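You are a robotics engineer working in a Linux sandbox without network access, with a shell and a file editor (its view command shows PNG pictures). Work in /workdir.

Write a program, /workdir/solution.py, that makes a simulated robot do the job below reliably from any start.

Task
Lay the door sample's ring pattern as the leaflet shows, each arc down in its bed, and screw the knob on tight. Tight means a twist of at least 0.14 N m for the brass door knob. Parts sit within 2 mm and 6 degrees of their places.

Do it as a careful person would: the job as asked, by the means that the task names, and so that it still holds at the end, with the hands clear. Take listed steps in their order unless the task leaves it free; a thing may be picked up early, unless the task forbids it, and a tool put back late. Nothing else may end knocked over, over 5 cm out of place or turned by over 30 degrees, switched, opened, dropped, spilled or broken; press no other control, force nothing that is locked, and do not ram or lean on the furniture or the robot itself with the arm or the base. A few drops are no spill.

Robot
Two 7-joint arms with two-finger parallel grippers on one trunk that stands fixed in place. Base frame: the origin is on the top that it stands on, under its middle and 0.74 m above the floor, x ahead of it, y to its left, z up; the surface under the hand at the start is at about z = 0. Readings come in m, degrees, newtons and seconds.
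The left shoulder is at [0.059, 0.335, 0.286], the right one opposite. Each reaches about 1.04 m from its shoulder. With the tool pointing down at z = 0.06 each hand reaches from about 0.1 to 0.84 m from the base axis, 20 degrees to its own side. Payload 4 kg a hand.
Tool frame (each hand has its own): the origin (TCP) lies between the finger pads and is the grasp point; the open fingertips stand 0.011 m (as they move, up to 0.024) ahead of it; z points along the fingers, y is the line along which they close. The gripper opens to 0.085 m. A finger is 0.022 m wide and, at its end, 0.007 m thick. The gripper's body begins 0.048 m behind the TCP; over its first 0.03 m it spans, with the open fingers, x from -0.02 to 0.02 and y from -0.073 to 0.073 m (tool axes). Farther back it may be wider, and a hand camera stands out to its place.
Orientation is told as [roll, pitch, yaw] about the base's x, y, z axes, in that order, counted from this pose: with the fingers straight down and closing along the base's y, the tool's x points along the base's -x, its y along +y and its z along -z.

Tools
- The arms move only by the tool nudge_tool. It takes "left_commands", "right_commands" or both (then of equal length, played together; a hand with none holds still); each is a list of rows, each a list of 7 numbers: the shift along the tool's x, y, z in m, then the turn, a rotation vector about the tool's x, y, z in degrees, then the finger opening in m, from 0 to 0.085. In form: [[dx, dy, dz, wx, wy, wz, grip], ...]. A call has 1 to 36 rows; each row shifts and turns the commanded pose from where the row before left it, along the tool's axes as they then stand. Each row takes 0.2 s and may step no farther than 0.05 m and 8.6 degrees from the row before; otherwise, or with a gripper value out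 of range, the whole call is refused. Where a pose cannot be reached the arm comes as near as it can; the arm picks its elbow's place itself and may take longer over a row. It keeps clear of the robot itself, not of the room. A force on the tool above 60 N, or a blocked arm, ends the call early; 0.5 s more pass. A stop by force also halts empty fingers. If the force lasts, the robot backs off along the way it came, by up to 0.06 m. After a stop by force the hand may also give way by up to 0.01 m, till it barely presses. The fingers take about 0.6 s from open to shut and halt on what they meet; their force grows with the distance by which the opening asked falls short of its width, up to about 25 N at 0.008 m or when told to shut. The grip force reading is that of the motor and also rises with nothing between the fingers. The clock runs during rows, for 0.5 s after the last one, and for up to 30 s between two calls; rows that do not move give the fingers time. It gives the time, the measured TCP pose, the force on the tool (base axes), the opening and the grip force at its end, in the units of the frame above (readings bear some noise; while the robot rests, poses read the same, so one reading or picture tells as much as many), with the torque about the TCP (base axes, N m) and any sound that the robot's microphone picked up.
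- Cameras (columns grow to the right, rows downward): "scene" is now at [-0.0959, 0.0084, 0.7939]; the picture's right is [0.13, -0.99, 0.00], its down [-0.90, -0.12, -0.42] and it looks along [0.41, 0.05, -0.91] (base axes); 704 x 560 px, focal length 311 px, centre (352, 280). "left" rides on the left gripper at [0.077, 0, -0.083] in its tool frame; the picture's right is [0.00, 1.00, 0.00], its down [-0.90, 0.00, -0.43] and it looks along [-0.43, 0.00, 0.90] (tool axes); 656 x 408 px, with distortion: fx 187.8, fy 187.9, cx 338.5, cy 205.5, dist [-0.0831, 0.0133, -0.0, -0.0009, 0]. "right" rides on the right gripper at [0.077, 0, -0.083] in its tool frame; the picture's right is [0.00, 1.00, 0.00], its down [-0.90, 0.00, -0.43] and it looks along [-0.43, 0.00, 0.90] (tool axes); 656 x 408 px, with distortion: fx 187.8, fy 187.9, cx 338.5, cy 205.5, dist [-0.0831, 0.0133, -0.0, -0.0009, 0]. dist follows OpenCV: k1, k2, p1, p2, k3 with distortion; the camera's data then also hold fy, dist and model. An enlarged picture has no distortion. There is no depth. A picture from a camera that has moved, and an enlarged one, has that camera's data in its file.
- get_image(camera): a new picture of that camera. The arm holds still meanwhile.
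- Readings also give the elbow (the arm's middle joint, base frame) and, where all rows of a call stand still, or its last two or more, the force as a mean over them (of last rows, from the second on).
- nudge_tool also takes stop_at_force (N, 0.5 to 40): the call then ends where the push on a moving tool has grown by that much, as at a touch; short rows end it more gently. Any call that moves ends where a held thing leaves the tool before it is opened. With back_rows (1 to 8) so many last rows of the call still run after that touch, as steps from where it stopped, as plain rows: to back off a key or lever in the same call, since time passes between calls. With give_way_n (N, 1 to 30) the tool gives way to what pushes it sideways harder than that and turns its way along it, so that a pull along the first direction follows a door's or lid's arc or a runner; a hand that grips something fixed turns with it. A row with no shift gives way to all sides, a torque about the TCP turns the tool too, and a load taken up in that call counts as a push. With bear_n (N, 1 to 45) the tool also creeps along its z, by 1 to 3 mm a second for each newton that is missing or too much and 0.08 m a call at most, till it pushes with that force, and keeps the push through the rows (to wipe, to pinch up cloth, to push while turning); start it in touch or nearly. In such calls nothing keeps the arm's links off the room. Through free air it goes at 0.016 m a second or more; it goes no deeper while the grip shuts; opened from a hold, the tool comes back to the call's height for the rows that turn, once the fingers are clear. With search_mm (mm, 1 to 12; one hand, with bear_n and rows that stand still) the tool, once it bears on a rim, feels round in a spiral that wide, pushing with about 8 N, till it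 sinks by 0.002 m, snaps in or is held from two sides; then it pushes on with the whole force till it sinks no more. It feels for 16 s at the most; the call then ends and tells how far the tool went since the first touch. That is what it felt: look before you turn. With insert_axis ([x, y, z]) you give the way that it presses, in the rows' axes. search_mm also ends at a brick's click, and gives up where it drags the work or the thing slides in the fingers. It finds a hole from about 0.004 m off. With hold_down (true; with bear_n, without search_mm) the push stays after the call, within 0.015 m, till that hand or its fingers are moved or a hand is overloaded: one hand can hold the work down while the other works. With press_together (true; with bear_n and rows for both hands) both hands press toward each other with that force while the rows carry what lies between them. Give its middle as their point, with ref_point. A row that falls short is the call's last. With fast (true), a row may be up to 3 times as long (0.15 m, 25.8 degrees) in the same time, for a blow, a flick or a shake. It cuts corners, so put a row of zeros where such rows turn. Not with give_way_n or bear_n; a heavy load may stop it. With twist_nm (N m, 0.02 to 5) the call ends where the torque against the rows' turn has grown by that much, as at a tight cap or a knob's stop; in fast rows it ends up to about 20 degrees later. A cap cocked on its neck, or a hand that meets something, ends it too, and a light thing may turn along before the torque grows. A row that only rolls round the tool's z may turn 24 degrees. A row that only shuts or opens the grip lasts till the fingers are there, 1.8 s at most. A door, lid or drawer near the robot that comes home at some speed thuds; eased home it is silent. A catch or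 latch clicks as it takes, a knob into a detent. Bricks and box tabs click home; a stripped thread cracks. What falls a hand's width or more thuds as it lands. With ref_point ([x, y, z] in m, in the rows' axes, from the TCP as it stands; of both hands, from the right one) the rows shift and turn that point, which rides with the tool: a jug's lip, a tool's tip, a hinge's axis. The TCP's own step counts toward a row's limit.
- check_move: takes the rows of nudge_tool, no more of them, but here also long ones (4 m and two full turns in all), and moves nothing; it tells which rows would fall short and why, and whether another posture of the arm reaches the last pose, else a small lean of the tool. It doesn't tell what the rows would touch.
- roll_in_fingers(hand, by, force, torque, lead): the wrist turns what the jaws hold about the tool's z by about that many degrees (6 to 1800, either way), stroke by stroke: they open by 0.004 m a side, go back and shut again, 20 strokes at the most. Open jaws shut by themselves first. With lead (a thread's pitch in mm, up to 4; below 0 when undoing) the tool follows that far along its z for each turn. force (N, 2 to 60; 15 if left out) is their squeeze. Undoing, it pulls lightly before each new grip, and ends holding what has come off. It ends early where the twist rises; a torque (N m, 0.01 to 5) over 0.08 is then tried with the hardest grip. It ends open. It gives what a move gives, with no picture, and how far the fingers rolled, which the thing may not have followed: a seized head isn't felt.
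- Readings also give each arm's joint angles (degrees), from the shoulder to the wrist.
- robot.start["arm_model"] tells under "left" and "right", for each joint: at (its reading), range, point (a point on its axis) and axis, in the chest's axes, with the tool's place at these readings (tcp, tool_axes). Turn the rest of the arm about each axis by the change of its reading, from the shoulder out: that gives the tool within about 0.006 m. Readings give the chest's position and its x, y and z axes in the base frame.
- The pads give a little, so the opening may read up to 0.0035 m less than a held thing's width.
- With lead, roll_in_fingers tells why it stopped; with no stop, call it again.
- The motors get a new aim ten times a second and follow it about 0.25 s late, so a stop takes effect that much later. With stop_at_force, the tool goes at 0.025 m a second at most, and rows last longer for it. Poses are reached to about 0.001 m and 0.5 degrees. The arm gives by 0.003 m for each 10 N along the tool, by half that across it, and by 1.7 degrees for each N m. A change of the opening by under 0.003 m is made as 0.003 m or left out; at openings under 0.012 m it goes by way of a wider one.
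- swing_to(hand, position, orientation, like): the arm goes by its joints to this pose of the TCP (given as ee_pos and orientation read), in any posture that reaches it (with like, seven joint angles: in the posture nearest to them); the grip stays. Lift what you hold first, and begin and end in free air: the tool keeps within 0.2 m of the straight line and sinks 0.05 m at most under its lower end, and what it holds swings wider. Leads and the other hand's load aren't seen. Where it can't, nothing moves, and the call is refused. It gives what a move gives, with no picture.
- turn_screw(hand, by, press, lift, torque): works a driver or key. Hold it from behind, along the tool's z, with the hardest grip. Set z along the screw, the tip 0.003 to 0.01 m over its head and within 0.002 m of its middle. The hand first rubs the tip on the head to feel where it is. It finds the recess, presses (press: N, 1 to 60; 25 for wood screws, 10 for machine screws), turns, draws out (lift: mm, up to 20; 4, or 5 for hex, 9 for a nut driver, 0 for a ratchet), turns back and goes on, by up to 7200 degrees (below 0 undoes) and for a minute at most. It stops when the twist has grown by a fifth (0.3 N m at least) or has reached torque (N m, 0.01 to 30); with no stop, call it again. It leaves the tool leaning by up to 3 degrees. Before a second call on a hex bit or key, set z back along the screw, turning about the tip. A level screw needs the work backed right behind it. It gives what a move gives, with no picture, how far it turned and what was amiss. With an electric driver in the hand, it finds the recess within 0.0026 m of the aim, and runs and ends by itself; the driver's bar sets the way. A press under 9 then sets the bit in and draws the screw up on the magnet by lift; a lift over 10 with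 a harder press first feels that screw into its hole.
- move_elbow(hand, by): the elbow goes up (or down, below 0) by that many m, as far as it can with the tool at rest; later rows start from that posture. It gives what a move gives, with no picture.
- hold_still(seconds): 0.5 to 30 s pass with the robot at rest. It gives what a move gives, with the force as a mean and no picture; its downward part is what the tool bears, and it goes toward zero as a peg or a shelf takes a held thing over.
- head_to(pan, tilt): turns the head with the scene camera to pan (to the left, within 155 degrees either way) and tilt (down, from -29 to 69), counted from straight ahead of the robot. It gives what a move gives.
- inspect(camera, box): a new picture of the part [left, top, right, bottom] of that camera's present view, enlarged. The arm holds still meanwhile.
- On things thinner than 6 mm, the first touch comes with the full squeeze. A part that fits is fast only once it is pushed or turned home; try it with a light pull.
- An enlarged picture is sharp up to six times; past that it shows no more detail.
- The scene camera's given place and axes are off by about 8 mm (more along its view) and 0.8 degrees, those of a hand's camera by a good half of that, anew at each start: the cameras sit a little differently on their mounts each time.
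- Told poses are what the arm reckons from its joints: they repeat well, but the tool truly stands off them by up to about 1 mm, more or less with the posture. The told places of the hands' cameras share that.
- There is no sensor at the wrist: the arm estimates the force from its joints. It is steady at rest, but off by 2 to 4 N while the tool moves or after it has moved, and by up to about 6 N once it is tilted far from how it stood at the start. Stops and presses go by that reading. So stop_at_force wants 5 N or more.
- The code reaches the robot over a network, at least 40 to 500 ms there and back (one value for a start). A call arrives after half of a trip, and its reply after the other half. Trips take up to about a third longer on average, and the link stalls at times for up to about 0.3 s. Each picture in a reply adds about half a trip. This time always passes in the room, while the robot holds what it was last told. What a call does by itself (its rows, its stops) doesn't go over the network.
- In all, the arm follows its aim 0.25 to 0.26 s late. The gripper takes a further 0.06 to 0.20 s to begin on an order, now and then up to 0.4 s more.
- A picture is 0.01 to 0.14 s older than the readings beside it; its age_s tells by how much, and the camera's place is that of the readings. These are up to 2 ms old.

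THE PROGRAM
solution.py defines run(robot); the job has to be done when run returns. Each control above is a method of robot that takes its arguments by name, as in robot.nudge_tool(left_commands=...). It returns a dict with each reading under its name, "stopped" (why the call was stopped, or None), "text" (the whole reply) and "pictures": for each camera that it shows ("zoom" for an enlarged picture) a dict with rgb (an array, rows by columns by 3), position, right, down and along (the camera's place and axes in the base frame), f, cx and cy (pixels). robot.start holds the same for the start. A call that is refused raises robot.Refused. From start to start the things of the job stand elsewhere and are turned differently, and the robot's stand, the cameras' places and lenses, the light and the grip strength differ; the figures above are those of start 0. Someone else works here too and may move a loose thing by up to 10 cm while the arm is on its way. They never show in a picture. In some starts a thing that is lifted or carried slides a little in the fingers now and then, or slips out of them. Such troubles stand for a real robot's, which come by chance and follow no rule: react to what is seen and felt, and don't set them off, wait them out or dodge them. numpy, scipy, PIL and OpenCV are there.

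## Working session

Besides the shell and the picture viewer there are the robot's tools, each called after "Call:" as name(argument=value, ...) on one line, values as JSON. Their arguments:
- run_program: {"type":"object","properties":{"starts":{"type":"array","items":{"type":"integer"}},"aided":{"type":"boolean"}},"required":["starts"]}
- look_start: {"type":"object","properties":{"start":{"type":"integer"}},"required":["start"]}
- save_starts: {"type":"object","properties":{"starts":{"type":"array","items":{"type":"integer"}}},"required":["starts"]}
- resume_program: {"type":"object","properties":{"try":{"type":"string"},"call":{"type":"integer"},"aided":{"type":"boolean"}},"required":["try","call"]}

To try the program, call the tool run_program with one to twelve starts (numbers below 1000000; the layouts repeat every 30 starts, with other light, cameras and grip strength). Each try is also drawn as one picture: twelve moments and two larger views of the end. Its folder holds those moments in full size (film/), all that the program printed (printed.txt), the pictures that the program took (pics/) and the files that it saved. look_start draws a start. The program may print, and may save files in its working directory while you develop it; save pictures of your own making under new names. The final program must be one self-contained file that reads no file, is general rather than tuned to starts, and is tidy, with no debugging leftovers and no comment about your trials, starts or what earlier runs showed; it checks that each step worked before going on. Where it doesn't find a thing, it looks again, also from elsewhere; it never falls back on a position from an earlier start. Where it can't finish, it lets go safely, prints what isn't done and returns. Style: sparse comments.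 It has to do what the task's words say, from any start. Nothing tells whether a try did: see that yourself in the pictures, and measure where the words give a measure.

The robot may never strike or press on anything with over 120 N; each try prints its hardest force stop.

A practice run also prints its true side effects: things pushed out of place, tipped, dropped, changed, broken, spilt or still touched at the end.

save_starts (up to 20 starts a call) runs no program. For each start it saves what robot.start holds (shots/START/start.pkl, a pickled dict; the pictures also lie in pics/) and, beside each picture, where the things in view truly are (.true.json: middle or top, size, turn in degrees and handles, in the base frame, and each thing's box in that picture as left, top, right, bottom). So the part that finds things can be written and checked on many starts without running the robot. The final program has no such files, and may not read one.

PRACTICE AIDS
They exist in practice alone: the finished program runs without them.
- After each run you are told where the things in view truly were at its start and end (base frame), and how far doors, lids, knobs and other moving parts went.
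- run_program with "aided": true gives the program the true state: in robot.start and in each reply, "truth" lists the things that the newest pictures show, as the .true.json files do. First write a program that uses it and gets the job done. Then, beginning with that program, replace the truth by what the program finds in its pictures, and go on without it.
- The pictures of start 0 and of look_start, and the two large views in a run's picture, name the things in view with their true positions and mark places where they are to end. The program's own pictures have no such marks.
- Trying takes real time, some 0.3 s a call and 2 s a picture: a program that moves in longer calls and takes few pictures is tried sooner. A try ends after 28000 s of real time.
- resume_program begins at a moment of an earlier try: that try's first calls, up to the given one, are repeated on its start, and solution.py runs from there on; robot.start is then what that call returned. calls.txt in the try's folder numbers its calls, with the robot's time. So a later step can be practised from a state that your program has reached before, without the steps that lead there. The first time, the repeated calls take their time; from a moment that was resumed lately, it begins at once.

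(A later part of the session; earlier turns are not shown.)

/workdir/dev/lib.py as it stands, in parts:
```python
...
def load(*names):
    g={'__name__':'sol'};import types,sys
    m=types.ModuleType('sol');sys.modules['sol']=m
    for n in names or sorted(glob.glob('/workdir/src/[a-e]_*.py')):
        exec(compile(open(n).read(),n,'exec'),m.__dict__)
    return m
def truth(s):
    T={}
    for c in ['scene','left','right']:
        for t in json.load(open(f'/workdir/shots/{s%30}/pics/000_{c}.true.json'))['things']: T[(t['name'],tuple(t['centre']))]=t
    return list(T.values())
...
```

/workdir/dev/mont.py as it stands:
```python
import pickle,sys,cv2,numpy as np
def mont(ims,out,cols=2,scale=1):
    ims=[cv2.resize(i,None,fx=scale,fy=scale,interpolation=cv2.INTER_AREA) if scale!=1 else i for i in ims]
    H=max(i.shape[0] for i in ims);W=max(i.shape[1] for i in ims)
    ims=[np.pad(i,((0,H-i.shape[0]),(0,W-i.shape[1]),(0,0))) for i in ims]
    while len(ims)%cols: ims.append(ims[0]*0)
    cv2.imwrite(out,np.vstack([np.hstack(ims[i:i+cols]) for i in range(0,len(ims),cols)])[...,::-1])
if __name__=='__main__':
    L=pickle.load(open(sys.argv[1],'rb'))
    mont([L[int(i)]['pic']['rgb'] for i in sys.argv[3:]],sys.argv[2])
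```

```bash
cd /workdir; ls -la . src dev runs; cat src/a_geom.py
```

```text
.:
total 44
drwxr-xr-x  9 agent agent 4096 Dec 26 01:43 .
drwxr-xr-x 22 root  root  4096 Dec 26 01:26 ..
drwxr-xr-x  2 agent agent 4096 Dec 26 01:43 dev
drwxr-xr-x  2 agent agent 4096 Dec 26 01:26 pics
drwxr-xr-x 14 agent agent 4096 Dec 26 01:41 runs
drwxr-xr-x 22 agent agent 4096 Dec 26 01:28 shots
-rw-r--r--  1 agent agent 4036 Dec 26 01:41 solution.py
drwxr-xr-x  2 agent agent 4096 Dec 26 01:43 src
drwxr-xr-x  3 agent agent 4096 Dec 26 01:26 start0
drwxr-xr-x  2 agent agent 4096 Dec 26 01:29 v

dev:
total 64
drwxr-xr-x 2 agent agent 4096 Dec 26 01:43 .
drwxr-xr-x 9 agent agent 4096 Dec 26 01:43 ..
-rw-r--r-- 1 agent agent  978 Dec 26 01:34 cal0.py
-rw-r--r-- 1 agent agent  304 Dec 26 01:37 cal1.npy
-rw-r--r-- 1 agent agent 3326 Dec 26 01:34 cal1.py
-rw-r--r-- 1 agent agent 3419 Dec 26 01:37 cal2.py
-rw-r--r-- 1 agent agent 1099 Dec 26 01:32 e3.py
-rw-r--r-- 1 agent agent 2003 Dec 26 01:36 e4.py
-rw-r--r-- 1 agent agent 1335 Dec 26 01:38 e5.py
-rw-r--r-- 1 agent agent  789 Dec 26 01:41 e6.py
-rw-r--r-- 1 agent agent 3247 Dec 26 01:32 kin0.py
-rw-r--r-- 1 agent agent  884 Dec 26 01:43 lib.py
-rw-r--r-- 1 agent agent  601 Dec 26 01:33 mont.py
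-rw-r--r-- 1 agent agent 1008 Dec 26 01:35 room.py
-rw-r--r-- 1 agent agent  562 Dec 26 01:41 t1.py
-rw-r--r-- 1 agent agent 1376 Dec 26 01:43 t2.py

runs:
total 56
drwxr-xr-x 14 agent agent 4096 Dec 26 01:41 .
drwxr-xr-x  9 agent agent 4096 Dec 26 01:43 ..
drwxr-xr-x  3 agent agent 4096 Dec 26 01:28 002_start1
drwxr-xr-x  4 agent agent 4096 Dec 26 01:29 003_start0
drwxr-xr-x  4 agent agent 4096 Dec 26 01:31 004_start0
drwxr-xr-x  4 agent agent 4096 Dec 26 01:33 005_start0
drwxr-xr-x  4 agent agent 4096 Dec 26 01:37 006_start0
drwxr-xr-x  4 agent agent 4096 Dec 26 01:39 007_start0
drwxr-xr-x  4 agent agent 4096 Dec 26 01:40 008_start32
drwxr-xr-x  4 agent agent 4096 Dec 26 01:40 008_start35
drwxr-xr-x  4 agent agent 4096 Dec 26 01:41 009_start36
drwxr-xr-x  4 agent agent 4096 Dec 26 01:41 009_start43
drwxr-xr-x  4 agent agent 4096 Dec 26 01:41 009_start44
drwxr-xr-x  4 agent agent 4096 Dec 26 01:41 009_start45

src:
total 28
drwxr-xr-x 2 agent agent 4096 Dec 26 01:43 .
drwxr-xr-x 9 agent agent 4096 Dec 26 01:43 ..
-rw-r--r-- 1 agent agent 5702 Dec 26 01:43 a_geom.py
-rw-r--r-- 1 agent agent 9378 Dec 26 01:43 b_vision.py
"""Lay the door sample's arcs in their beds in the leaflet's order, then screw the knob on."""
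import itertools
from dataclasses import dataclass

import cv2
import numpy as np
from scipy.ndimage import map_coordinates
from scipy.optimize import least_squares
from scipy.spatial.transform import Rotation

DEG = np.pi / 180
HANDS = ("left", "right")
DOWN = np.diag([-1.0, 1.0, -1.0, 1.0])

# A part's frame lies on its top face; an arc's at mid length, with x towards its convex side.
ARCS = {"inner": (0.0335, 90), "middle": (0.0665, 45), "outer": (0.0995, 45), "corner": (0.0295, 45)}
ARC_WIDTH, ARC_HEIGHT, END_GAP = 0.015, 0.014, 0.00175
KNOB_PROFILE = ((0.0, 0.013), (0.003, 0.016), (0.013, 0.016), (0.018, 0.0085), (0.031, 0.0085), (0.033, 0.011), (0.037, 0.011))
KNOB_HEIGHT, KNOB_WIDTH = 0.037, 0.032

# The door's frame lies on the table under the stud, with x away from the name plate.
DOOR_HALF, DOOR_TOP, WALL_TOP, WALL_OFFSET, CORNER_CENTRE = 0.125, 0.016, 0.021, 0.00925, 0.12
LEAFLET_HALF, LEAFLET_TOP, LEAFLET_LEAN, LEAFLET_DEPTH = 0.21, 0.265, 0.5, 0.2

# The leaflet's steps: the kind of arc, and each bed's bearing from the stud with its colour.
STEPS = (
    ("inner", {180: "teal", 0: "cream"}),
    ("middle", {45: "gold", -45: "cream", -135: "gold", 135: "cream"}),
    ("outer", {45: "teal", -45: "gold", -135: "teal", 135: "gold"}),
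    ("corner", {45: "cream", -45: "cream", -135: "cream", 135: "cream"}),
)


def frame(position=(0, 0, 0), turn=(0, 0, 0)):
    matrix = np.eye(4)
    matrix[:3, :3] = Rotation.from_rotvec(turn).as_matrix()
    matrix[:3, 3] = position
    return matrix


def flat(x=0.0, y=0.0, z=0.0, yaw=0.0):
    return frame((x, y, z), (0, 0, yaw))


def between(start, end):
    """Shift and rotation vector that lead from one frame to another, in the first one's axes."""
    step = np.linalg.inv(start) @ end
    return np.r_[step[:3, 3], Rotation.from_matrix(step[:3, :3]).as_rotvec()]


def apply(matrix, points):
    return np.asarray(points) @ matrix[:3, :3].T + matrix[:3, 3]


def local(matrix, points):
    return (np.asarray(points) - matrix[:3, 3]) @ matrix[:3, :3]


def yaw_of(matrix):
    return np.arctan2(matrix[1, 0], matrix[0, 0])


def tilt_of(matrix):
    return np.arccos(min(1.0, abs(matrix[2, 2])))


def spokes(angles):
    return np.stack([np.cos(angles), np.sin(angles), np.zeros_like(angles)], -1)


def arc_line(kind, offset, count, trim=END_GAP):
    """Points along an arc, offset from its centre line, and their radial directions."""
    radius, half = ARCS[kind]
    reach = half * DEG - np.arcsin(trim / (radius + offset))
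    radial = spokes(np.linspace(-reach, reach, count))
    return radial * (radius + offset) - (radius, 0, 0), radial


def arc_edges(kind, half_width=ARC_WIDTH / 2, gap=END_GAP, clear=0.0015):
    """Points round an arc and their outward normals."""
    radius, half = ARCS[kind]
    points, normals = [], []
    for side in (-1, 1):
        line, radial = arc_line(kind, side * half_width, 40, gap + clear)
        along, across = spokes(side * DEG * np.array([half, half + 90.0]))
        end = (radius + np.linspace(-1, 1, 12)[:, None] * (half_width - clear)) * along - gap * across - (radius, 0, 0)
        points += [line, end]
        normals += [side * radial, np.tile(across, (12, 1))]
    return np.vstack(points), np.vstack(normals)


@dataclass(eq=False)
class Part:
    kind: str
    colour: str
    pose: np.ndarray
    score: float = 1.0

    @property
    def place(self):
        return self.pose[:3, 3]

    @property
    def height(self):
        return KNOB_HEIGHT if self.kind == "knob" else ARC_HEIGHT

    @property
    def name(self):
        return "brass knob" if self.kind == "knob" else f"{self.colour} {self.kind} arc"

    def at(self, pose):
        return Part(self.kind, self.colour, pose, self.score)

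    def slices(self):
        """Convex pieces of the part's body, as points in the base frame."""
        if self.kind == "knob":
            circle = spokes(np.linspace(0, 2 * np.pi, 24, endpoint=False))
            ribs = [circle * radius - (0, 0, depth) for depth, radius in KNOB_PROFILE]
        else:
            sides = [arc_line(self.kind, side * ARC_WIDTH / 2, 13)[0] for side in (-1, 1)]
            ribs = np.stack(sides + [side - (0, 0, ARC_HEIGHT) for side in sides], 1)
        return [apply(self.pose, np.vstack(pair)) for pair in zip(ribs[:-1], ribs[1:])]

    def points(self):
        return np.vstack(self.slices())


def beds():
    """Every arc as it lies in its bed, in the door's frame, grouped by the leaflet's steps."""
    steps = []
    for kind, colours in STEPS:
        radius = ARCS[kind][0]
        seat = flat(radius, 0, DOOR_TOP + ARC_HEIGHT)
        if kind == "corner":
            seat = flat(CORNER_CENTRE * np.sqrt(2), yaw=np.pi) @ seat
        steps.append([Part(kind, colour, flat(yaw=bearing * DEG) @ seat) for bearing, colour in colours.items()])
    return steps


def door_walls():
    """Points along the tops of the beds' walls and their normals, in the door's frame."""
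    points, normals = [], []
    for bed in itertools.chain(*beds()):
        line, normal = arc_edges(bed.kind, WALL_OFFSET, 0.0, 0.004)
        points.append(apply(bed.pose, line[::2] + (0, 0, WALL_TOP - bed.place[2])))
        normals.append(normal[::2] @ bed.pose[:3, :3].T)
    return np.vstack(points), np.vstack(normals)


def knob_edges():
    """The rims of the knob's top and of its head, with their outward normals."""
    circle = spokes(np.linspace(0, 2 * np.pi, 48, endpoint=False))
    return np.vstack([circle * radius - (0, 0, depth) for depth, radius in KNOB_PROFILE[:2]]), np.vstack([circle, circle])


WALLS = door_walls()
```

```bash
cd /workdir; cat src/b_vision.py; cat dev/lib.py; cat dev/kin0.py
```

```text
class View:
    """A picture without distortion; mount corrects the camera's told place."""

    def __init__(self, camera, picture, mount):
        self.camera, self.mount = camera, mount
        self.told = camera_frame(picture)
        self.focal = picture["f"]
        self.centre = np.array([picture["cx"], picture["cy"]]) - 0.5
        self.log = np.log(cv2.GaussianBlur(np.asarray(picture["rgb"], np.float32), (0, 0), 0.8) + 12)
        red, green, blue = np.moveaxis(self.log, 2, 0)
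        self.warm, self.green, self.light = red - blue, 2 * green - red - blue, (red + green) / 2
        self.hidden = np.zeros(self.warm.shape, np.uint8)

    @property
    def pose(self):
        return self.told @ self.mount

    def project(self, points):
        rays = local(self.pose, points)
        return rays[..., :2] / np.maximum(rays[..., 2:], 1e-3) * self.focal + self.centre

    def ground(self, pixels, height):
        pose = self.pose
        rays = np.c_[(pixels - self.centre) / self.focal, np.ones(len(pixels))] @ pose[:3, :3].T
        return pose[:3, 3] + rays * (height - pose[2, 3]) / np.minimum(rays[:, 2:], -1e-3)

    def sample(self, image, points):
        pixels = self.project(points)
        where = [pixels[..., 1], pixels[..., 0]]
        if image.ndim == 2:
            return map_coordinates(image, where, order=1, cval=np.nan, output=float)
        return np.stack([map_coordinates(image[..., c], where, order=1, cval=np.nan) for c in range(3)], -1)

    def silhouette(self, pieces, grow=0):
        mask = np.zeros_like(self.hidden)
        for piece in pieces:
            hull = cv2.convexHull(np.clip(self.project(piece) * 8, -1e5, 1e5).round().astype(np.int32))
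            cv2.fillConvexPoly(mask, hull, 1, shift=3)
        return cv2.dilate(mask, np.ones((2 * grow + 1,) * 2, np.uint8))

    def pixel_size(self, point):
        return local(self.pose, point)[2] / self.focal


def camera_frame(picture):
    axes = np.array([picture["right"], picture["down"], picture["along"]]).T
    return frame(picture["position"], Rotation.from_matrix(axes).as_rotvec())


def find_edges(view, points, normals, span, style):
    """Search along each normal; gives the pixels found, their normals and which of them count.

    style is "first" (the innermost edge), "strongest" or "wall" (the middle of a bright band).
    """
    size = view.pixel_size(points.mean(0))
    step = 0.4 * size
    flank = max(2, round(0.0011 / step)) if style == "wall" else 0
    half = int(max(span, 1.5 * size) / step) + flank + 1
    lines = points[:, None] + np.arange(-half, half + 1)[None, :, None] * step * normals[:, None]
    pixels = view.project(lines)
    tangent = view.project(points + step * np.cross(normals, np.linalg.svd(normals[::3])[2][2])) - pixels[:, half]
    across = tangent[:, ::-1] * (1, -1) / np.maximum(np.linalg.norm(tangent, axis=1, keepdims=True), 1e-9)
    pitch = np.maximum(np.abs(((pixels[:, half + 1] - pixels[:, half]) * across).sum(1)), 0.05)[:, None]
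    if style == "wall":
        slope = np.gradient(view.sample(view.light, lines), axis=1) / pitch
        strength = np.pad((slope[:, :-2 * flank] - slope[:, 2 * flank:]) / 2, ((0, 0), (flank, flank)), "edge")
    else:
        strength = np.sqrt((np.gradient(view.sample(view.log, lines), axis=1) ** 2).mean(2)) / pitch
    seen = np.isfinite(strength).all(1) & (np.nan_to_num(view.sample(view.hidden, lines), nan=1).max(1) == 0)
    strength = np.nan_to_num(strength)
    before, middle, after = strength[:, :-2], strength[:, 1:-1], strength[:, 2:]
    floor = np.maximum(0.025, 0.3 * strength.max(1, keepdims=True))
    peaks = (middle > before) & (middle >= after) & (middle > floor)
    index = (peaks if style == "first" else peaks * middle).argmax(1)
    rows = np.arange(len(points))
    low, top, high = before[rows, index], middle[rows, index], after[rows, index]
    part = np.clip((high - low) / np.maximum(4 * top - 2 * low - 2 * high, 1e-9), -0.5, 0.5)[:, None]
    found = pixels[rows, index + 1] + part * (pixels[rows, index + 2] - pixels[rows, index]) / 2
    return found, across, seen & peaks.any(1), seen


def fit(view, guess, edges, spread, spans, style, prior=None):
    """Move a frame until its model edges lie on the picture's; spread is how far it may go, axis by axis.

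    Gives the frame, the share of the visible edge points that it explains, and their number.
    """
    points, normals = edges
    prior = guess if prior is None else prior
    pose, spread = guess, np.asarray(spread, float)
    for span in spans:
        size = view.pixel_size(pose[:3, 3])
        found, across, good, seen = find_edges(view, apply(pose, points), normals @ pose[:3, :3].T, span, style)
        if good.sum() < 12:
            return pose, 0.0, 0
        width = max(0.7, span / size / 4)
        for _ in range(4):
            here = view.project(apply(pose, points))
            miss = ((found - here) * across).sum(1)
            moved = [view.project(apply(pose @ frame(d[:3], d[3:]), points)) for d in np.eye(6) * 1e-5]
            slopes = np.stack([((m - here) * across).sum(1) / 1e-5 for m in moved], 1)
            weight = good / (1 + (miss / width) ** 2) ** 2 / 2.0
            change = np.linalg.solve((slopes.T * weight) @ slopes + np.diag(spread ** -2),
                                     (slopes.T * weight) @ miss - between(prior, pose) / spread ** 2)
            pose = pose @ frame(change[:3], change[3:])
    fits = good & (np.abs(miss) < max(1.0, 0.0005 / size))
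    return pose, fits.sum() / seen.sum(), int(fits.sum())


ON_TABLE = (0.02, 0.02, 1e-4, 1e-4, 1e-4, 0.5)
ANYHOW = (0.02, 0.02, 0.02, 0.3, 0.3, 0.5)


def arc_colour(view, kind, pose):
    line = apply(pose, arc_line(kind, 0, 25, 0.005)[0])
    line = line[view.sample(view.hidden, line) == 0]
    if len(line) < 3:
        return None
    warm, green = np.median(view.sample(view.warm, line)), np.median(view.sample(view.green, line))
    return warm, green


def arc_guesses(view, top):
    """Smooth patches of the picture that have about the shape of an arc's top face at this height."""
    slope = np.sqrt((cv2.Sobel(view.log, -1, 1, 0) ** 2 + cv2.Sobel(view.log, -1, 0, 1) ** 2).mean(2)) / 8
    models = {kind: arc_line(kind, 0, 60)[0] for kind in ARCS}
    for limit in (0.03, 0.05, 0.085):
        count, labels, stats, _ = cv2.connectedComponentsWithStats((slope < limit).astype(np.uint8), connectivity=4)
        for label in np.flatnonzero((stats[:, 4] > 15) & (stats[:, 4] < 30000)):
            left, upper, width, height, area = stats[label]
            pixels = np.argwhere(labels[upper:upper + height, left:left + width] == label)[::1 + area // 600, ::-1]
            patch = view.ground(pixels + (left, upper), top)[:, :2]
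            middle = patch.mean(0)
            variances, axes = np.linalg.eigh(np.cov(patch.T))
            across, along = ((patch - middle) @ axes).T
            outward = axes[:, 0] * (-1 if (across * along ** 2).mean() > 0 else 1)
            for kind, line in models.items():
                if not 0.7 < np.sqrt(variances[1]) / line[:, 1].std() < 1.3:
                    continue
                pose = flat(*middle, top, np.arctan2(outward[1], outward[0])) @ frame(-line.mean(0))
                radius = ARCS[kind][0]
                offset = np.linalg.norm(local(pose, np.c_[patch, np.full(len(patch), top)]) + (radius, 0, 0), axis=1) - radius
                if np.sqrt((offset ** 2).mean()) < 0.0058:
                    yield kind, pose


def find_arcs(view, wanted, top=ARC_HEIGHT, spread=ON_TABLE):
    """Arcs in a picture, at places for which wanted(point) holds."""
    found = []
    for kind, guess in arc_guesses(view, top):
        if not wanted(guess[:3, 3]) or any(p.score > 0.85 and np.linalg.norm(p.place - guess[:3, 3]) < 0.012 for p in found):
            continue
        pose, share, count = fit(view, guess, arc_edges(kind), spread, (0.006, 0.004, 0.002), "first")
        if share > 0.6 and count > 55:
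            found.append(Part(kind, arc_colour(view, kind, pose), pose, share))
    return distinct(found)


def distinct(parts):
    kept = []
    for part in sorted(parts, key=lambda p: -p.score):
        if all(np.linalg.norm((part.place - other.place)[:2]) > 0.015 for other in kept):
            kept.append(part)
    return kept


def find_knobs(view, wanted):
    """Brass blobs with the outline of a standing knob."""
    base = np.median(view.green)
    brass = cv2.morphologyEx(((view.green > base + 0.15) & (view.warm > 0.15)).astype(np.uint8), cv2.MORPH_OPEN, np.ones((3, 3)))
    count, labels, stats, middles = cv2.connectedComponentsWithStats(brass)
    found = []
    for label in range(1, count):
        place = view.ground(middles[label:label + 1], 0.024)[0]
        if not wanted(place) or not 0.0004 < stats[label, 4] * view.pixel_size(place) ** 2 < 0.003:
            continue
        knob = Part("knob", "brass", flat(*place[:2], KNOB_HEIGHT))
        shape = view.silhouette(knob.slices()) > 0
        if not shape.any():
            continue
        knob.pose[:2, 3] += (place - view.ground(np.argwhere(shape)[:, ::-1].mean(0)[None], 0.024)[0])[:2]
        shape, blob = view.silhouette(knob.slices()) > 0, labels == label
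        knob.score = (shape & blob).sum() / (shape | blob).sum()
        if knob.score > 0.6:
            found.append(knob)
    return found

import glob,pickle,json,numpy as np,cv2,time
from mont import mont
def load(*names):
    g={'__name__':'sol'};import types,sys
    m=types.ModuleType('sol');sys.modules['sol']=m
    for n in names or sorted(glob.glob('/workdir/src/[a-e]_*.py')):
        exec(compile(open(n).read(),n,'exec'),m.__dict__)
    return m
def truth(s):
    T={}
    for c in ['scene','left','right']:
        for t in json.load(open(f'/workdir/shots/{s%30}/pics/000_{c}.true.json'))['things']: T[(t['name'],tuple(t['centre']))]=t
    return list(T.values())
def draw(S,v,rgb,parts,scale=1):
    im=cv2.resize(rgb,None,fx=scale,fy=scale,interpolation=cv2.INTER_CUBIC)
    for p in parts:
        e=S.knob_edges() if p.kind=='knob' else S.arc_edges(p.kind)
        for u in v.project(S.apply(p.pose,e[0])): cv2.circle(im,tuple((((u+.5)*scale-.5)*16).astype(int)),10,(255,0,0),-1,cv2.LINE_AA,4)
    return im
import numpy as np, pickle, time
from scipy.spatial.transform import Rotation as Ro
R0=np.diag([-1.,1,-1])
def rot(o): return Ro.from_euler('xyz',o,degrees=True).as_matrix()@R0
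def rpy(R): return Ro.from_matrix(R@R0).as_euler('xyz',degrees=True)
def rodr(a,t):
    K=np.array([[0,-a[2],a[1]],[a[2],0,-a[0]],[-a[1],a[0],0]])
    return np.eye(3)+np.sin(t)*K+(1-np.cos(t))*K@K
class Kin:
    def __init__(s,start,h):
        m=start['arm_model'][h];c=np.array(start['chest position'])
        s.at=np.radians(m['at']);s.lim=np.radians(m['range']);s.pt=np.array(m['point'])+c
        s.ax=np.array(m['axis']);s.ax/=np.linalg.norm(s.ax,axis=1)[:,None]
        s.tcp=np.array(m['tcp'])+c;s.R=np.array(m['tool_axes']).T
    def fk(s,q):
        R=np.eye(3);t=np.zeros(3);P=[];A=[]
        for i in range(7):
            P.append(R@s.pt[i]+t);A.append(R@s.ax[i])
            r=rodr(s.ax[i],q[i]-s.at[i]);t=t+R@(s.pt[i]-r@s.pt[i]);R=R@r
        return R@s.tcp+t,R@s.R,np.array(P),np.array(A)
    def ik(s,p,R,q,free=(0,1,3,4,5,6)):
        q=np.array(q,float);free=list(free)
        for it in range(80):
            pp,RR,P,A=s.fk(q)
            e=np.r_[p-pp,Ro.from_matrix(R@RR.T).as_rotvec()*.3]
            if np.linalg.norm(e)<1e-4: break
            J=np.vstack([np.cross(A,pp-P).T,A.T*.3])[:,free]
            d=J.T@np.linalg.solve(J@J.T+1e-4*np.eye(6),e)
            q[free]+=d/max(1,np.abs(d).max()/.4)
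        return (q+np.pi)%(2*np.pi)-np.pi,np.linalg.norm(e)
class X:
    def __init__(s,robot):
        s.robot=robot;s.r=robot.start;s.log=[];s.k={h:Kin(robot.start,h) for h in('left','right')};s.g={'left':.085,'right':.085}
    def show(s,h,tag=''):
        r=s.r;print(tag,r['stopped'],r['t'],r[h+'_ee_pos'],r[h+'_orientation'],r[h+'_joint angles'],'F',r[h+'_wrist_force'],r[h+'_moment'],'w',r[h+'_gripper_width'],r[h+'_finger_force'])
    def swing(s,h,p,R):
        q,e=s.k[h].ik(np.array(p),R,np.radians([0,30,0,100,0,50,0]))
        q2,e2=s.k[h].ik(np.array(p),R,np.r_[q[:6],np.pi*.9])
        if e2<e and e>1e-3:q,e=q2,e2
        try: s.r=s.robot.swing_to(hand=h,position=list(map(float,p)),orientation=list(map(float,rpy(R))),like=list(map(float,np.degrees(q))))
        except s.robot.Refused as x: print('REFUSED',x)
        s.show(h,'swing %s %.4f'%(np.degrees(q).round(),e))
    def rows(s,h,p,R1,step=.04):
        r=s.r;P=np.array(r[h+'_ee_pos']);R=rot(r[h+'_orientation'])
        w=Ro.from_matrix(R.T@R1).as_rotvec();d=np.array(p)-P
        n=int(max(1,np.ceil(np.linalg.norm(d)/step),np.ceil(np.degrees(np.linalg.norm(w))/8)))
        rows=[]
        for i in range(n):
            rows.append([*map(float,R.T@d/n),*map(float,np.degrees(w)/n),s.g[h]]);R=R@Ro.from_rotvec(w/n).as_matrix()
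        return rows
    def go(s,h,p,R1,step=.04,**k):
        s.r=s.robot.nudge_tool(**{h+'_commands':s.rows(h,p,R1,step)},**k);s.show(h,'go %s'%np.round(p,4))
    def grip(s,h,g):
        s.g[h]=g;s.r=s.robot.nudge_tool(**{h+'_commands':[[0,0,0,0,0,0,g]]});s.show(h,'grip')
    def look(s,h,box,tag=''):
        z=s.robot.inspect(camera=h,box=list(map(float,box)))
        s.log.append(dict(h=h,tag=tag,r={k:v for k,v in s.r.items() if k!='pictures'},pic=z['pictures']['zoom']))
    def save(s): pickle.dump(s.log,open('log.pkl','wb'))
```

View /workdir/start0/pics/000_scene.png

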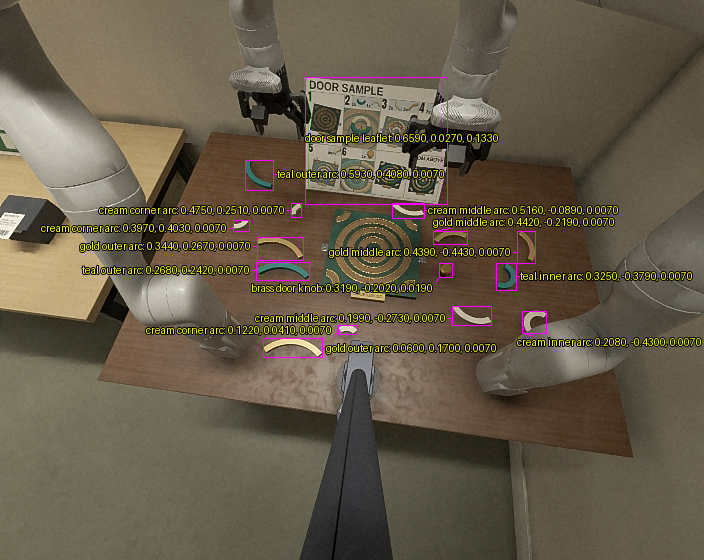

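```bash
cd /workdir; cat dev/t2.py dev/e6.py dev/mont.py; python3 - <<'E'
import pickle
s=pickle.load(open('shots/0/start.pkl','rb'))
print([k for k in s]); print(s['arm_model']['right']); print({k:(v if k!='rgb' else v.shape) for k,v in s['pictures']['right'].items()})
E
python3 -c "
import json;print(json.load(open('/workdir/shots/0/pics/000_scene.true.json'))['things'][:3])"
```

```text
from lib import *
S=load();rows=[]
for run in sorted(glob.glob('../runs/00[89]_start*')):
    s=int(run.split('start')[1]);T=truth(s);seen=set();out=[];t0=time.time()
    for l in pickle.load(open(run+'/log.pkl','rb')):
        v=S.View(l['h'],l['pic'],np.eye(4));w=lambda p:-.05<p[0]<.75 and abs(p[1])<.8
        for p in S.find_arcs(v,w)+S.find_knobs(v,w):
            c=p.place[:2] if p.kind=='knob' else S.apply(p.pose,[(S.arc_edges(p.kind,clear=0)[0][:,0].min()+.0075)/2,0,0])[:2]
            d=[np.linalg.norm(c-t['centre'][:2]) for t in T];i=int(np.argmin(d))
            if d[i]<.03 and p.kind in T[i]['name']: seen.add(i);rows.append((T[i]['name'],d[i],p.score,p.colour,l['h']))
            else: out.append((l['h'],p.kind,c.round(2).tolist(),round(p.score,2)))
    print(s,round(time.time()-t0,1),'missing',[(t['name'],t['centre']) for i,t in enumerate(T) if i not in seen and 'leaf' not in t['name']],'false',len(out),[o for o in out if abs(o[2][1]-[t for t in T if 'leaf' in t['name']][0]['centre'][1])>.16 or not .17<o[2][0]<.5 or o[1]=='knob'])
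for n in ('teal','gold','cream','brass'):
    r=[x for x in rows if x[0].startswith(n)]
    print(n,len(r),'d',np.percentile([x[1] for x in r],[50,100]).round(4),'score',np.percentile([x[2] for x in r],[0,10,50]).round(2), '' if n=='brass' else np.percentile([x[3] for x in r],[0,50,100],axis=0).T.round(2).tolist())
def run(robot):
    x=X(robot)
    for h,s in (('left',1),('right',-1)):
        q7=-90
        k=x.k[h];q=np.radians([-s*0+(-15 if s>0 else -15),0,0,100,0,80,q7])
        p,R,P,A=k.fk(q)
        x.r=robot.swing_to(hand=h,position=list(map(float,p)),orientation=list(map(float,rpy(R))),like=list(map(float,np.degrees(q))))
    def add(c,box,tag):
        z=robot.inspect(camera=c,box=list(map(float,box)))
        x.log.append(dict(h=c,tag=tag,pic=z['pictures']['zoom'],truth=z.get('truth')))
    for h in('left','right'): add(h,[110,0,566,260],'park')
    f=robot.start['pictures']['scene']['f']
    for pan,tilt in ((35,58),(-35,58),(0,60)):
        x.r=robot.head_to(pan=pan,tilt=tilt)
        a=f/640
        add('scene',[352-352*a,280-280*a,352+352*a,280+280*a],'scene')
    x.save()
import pickle,sys,cv2,numpy as np
def mont(ims,out,cols=2,scale=1):
    ims=[cv2.resize(i,None,fx=scale,fy=scale,interpolation=cv2.INTER_AREA) if scale!=1 else i for i in ims]
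    H=max(i.shape[0] for i in ims);W=max(i.shape[1] for i in ims)
    ims=[np.pad(i,((0,H-i.shape[0]),(0,W-i.shape[1]),(0,0))) for i in ims]
    while len(ims)%cols: ims.append(ims[0]*0)
    cv2.imwrite(out,np.vstack([np.hstack(ims[i:i+cols]) for i in range(0,len(ims),cols)])[...,::-1])
if __name__=='__main__':
    L=pickle.load(open(sys.argv[1],'rb'))
    mont([L[int(i)]['pic']['rgb'] for i in sys.argv[3:]],sys.argv[2])
['stopped', 'text', 't', 'left_ee_pos', 'left_orientation', 'left_wrist_force', 'left_moment', 'left_gripper_width', 'left_finger_force', 'left_joint angles', 'left_elbow', 'right_ee_pos', 'right_orientation', 'right_wrist_force', 'right_moment', 'right_gripper_width', 'right_finger_force', 'right_joint angles', 'right_elbow', 'chest position', 'chest axes', 'head pan, tilt', 'pictures', 'arm_model']
{'at': [20.49, 10.52, -20.23, 88.51, 3.69, 81.6, 139.06], 'range': [[-175.0, 175.0], [-126.0, 126.0], [-175.0, 175.0], [2.0, 145.0], [-175.0, 175.0], [-117.0, 117.0], [-175.0, 175.0]], 'point': [[0.06, -0.33, -0.1283], [0.0619, -0.335, 0.0], [0.1001, -0.3276, 0.2069], [0.132, -0.3093, 0.4141], [0.2836, -0.1693, 0.3841], [0.3626, -0.1005, 0.3687], [0.3626, -0.1004, 0.2012]], 'axis': [[0.0, 0.0, 1.0], [-0.3501, 0.9367, 0.0], [-0.1711, -0.0639, -0.9832], [-0.647, 0.7599, 0.0632], [-0.7473, -0.6484, 0.1458], [-0.6554, 0.7553, -0.0006], [-0.0006, 0.0002, 1.0]], 'slides': [False, False, False, False, False, False, False], 'tcp': [0.3627, -0.1004, 0.0592], 'tool_axes': [[-1.0, -0.0002, -0.0006], [-0.0002, 1.0, -0.0002], [0.0006, -0.0002, -1.0]]}
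{'position': array([ 0.2859, -0.1004,  0.4279]), 'right': array([5.e-04, 1.e+00, 1.e-03]), 'down': array([ 9.017e-01, -8.000e-04,  4.323e-01]), 'along': array([ 4.323e-01,  7.000e-04, -9.017e-01]), 'f': 187.8, 'cx': 338.5, 'cy': 205.5, 'fy': 187.9, 'dist': array([-0.0831,  0.0133, -0.    , -0.0009,  0.    ]), 'model': 'radial', 'age_s': 0.03, 'rgb': (408, 656, 3)}
[{'name': 'cream inner arc', 'centre': [0.208, -0.43, 0.007], 'size': [0.082, 0.039, 0.014], 'yaw': -31.0, 'tilt': 0, 'foot_top_z': [0.0, 0.014], 'box': [522, 311, 546, 333]}, {'name': 'teal inner arc', 'centre': [0.325, -0.379, 0.007], 'size': [0.082, 0.039, 0.014], 'yaw': 160.0, 'tilt': 0, 'foot_top_z': [0.0, 0.014], 'box': [496, 263, 516, 290]}, {'name': 'gold middle arc', 'centre': [0.439, -0.443, 0.007], 'size': [0.102, 0.031, 0.014], 'yaw': -167.0, 'tilt': 0, 'foot_top_z': [0.0, 0.014], 'box': [517, 231, 535, 263]}]
```

```bash
cd /workdir/dev
cat > t3.py <<'E'
from lib import *
S=load();ims=[]
for run in sorted(glob.glob('../runs/00[89]_start*')):
    s=int(run.split('start')[1]);T=truth(s)
    l=pickle.load(open(run+'/log.pkl','rb'))[4];ims.append(l['pic']['rgb'][:400])
mont(ims,'../v/a.png',cols=3,scale=.8)
for s in range(20):
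    t=[t for t in truth(s) if 'leaf' in t['name']][0];P=np.array([u['centre'] for u in truth(s) if 'leaf' not in u['name']])
    print(s,t['centre'],t['size'],t['yaw'],'dy',(P[:,1]-t['centre'][1]).min().round(2),(P[:,1]-t['centre'][1]).max().round(2),'mast',np.hypot(*P[:,:2].T).min().round(3),len(P))
E
python3 t3.py
```

```text
0 [0.659, 0.027, 0.133] [0.42, 0.193, 0.265] -91.0 dy -0.47 0.49 mast 0.129 15
1 [0.659, 0.1, 0.133] [0.42, 0.193, 0.265] -90.0 dy -0.48 0.44 mast 0.145 15
2 [0.659, -0.2, 0.133] [0.42, 0.193, 0.265] -90.0 dy -0.44 0.5 mast 0.138 15
3 [0.657, -0.009, 0.133] [0.42, 0.193, 0.265] -92.0 dy -0.34 0.52 mast 0.149 15
4 [0.655, 0.112, 0.133] [0.42, 0.193, 0.265] -92.0 dy -0.52 0.46 mast 0.186 15
5 [0.648, 0.121, 0.133] [0.42, 0.193, 0.265] -92.0 dy -0.48 0.52 mast 0.135 15
6 [0.582, -0.058, 0.133] [0.42, 0.193, 0.265] -96.0 dy -0.46 0.49 mast 0.174 15
7 [0.659, 0.1, 0.133] [0.42, 0.193, 0.265] -90.0 dy -0.45 0.44 mast 0.155 15
8 [0.65, 0.01, 0.133] [0.42, 0.193, 0.265] -88.0 dy -0.36 0.44 mast 0.133 15
9 [0.615, -0.145, 0.133] [0.42, 0.193, 0.265] -89.0 dy -0.44 0.49 mast 0.119 14
10 [0.652, -0.219, 0.133] [0.42, 0.193, 0.265] -92.0 dy -0.37 0.46 mast 0.201 14
11 [0.65, 0.025, 0.133] [0.42, 0.193, 0.265] -89.0 dy -0.44 0.5 mast 0.229 15
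12 [0.654, 0.038, 0.133] [0.42, 0.193, 0.265] -89.0 dy -0.44 0.41 mast 0.134 15
13 [0.663, 0.037, 0.133] [0.42, 0.193, 0.265] -91.0 dy -0.48 0.5 mast 0.11 15
14 [0.661, -0.202, 0.133] [0.42, 0.193, 0.265] -89.0 dy -0.39 0.45 mast 0.107 15
15 [0.66, 0.106, 0.133] [0.42, 0.193, 0.265] -89.0 dy -0.47 0.48 mast 0.18 15
16 [0.659, 0.0, 0.133] [0.42, 0.193, 0.265] -90.0 dy -0.45 0.45 mast 0.146 15
17 [0.664, -0.082, 0.133] [0.42, 0.193, 0.265] -91.0 dy -0.55 0.41 mast 0.139 14
18 [0.62, -0.115, 0.133] [0.42, 0.193, 0.265] -92.0 dy -0.47 0.55 mast 0.165 15
19 [0.657, 0.092, 0.133] [0.42, 0.193, 0.265] -88.0 dy -0.42 0.45 mast 0.173 15
```

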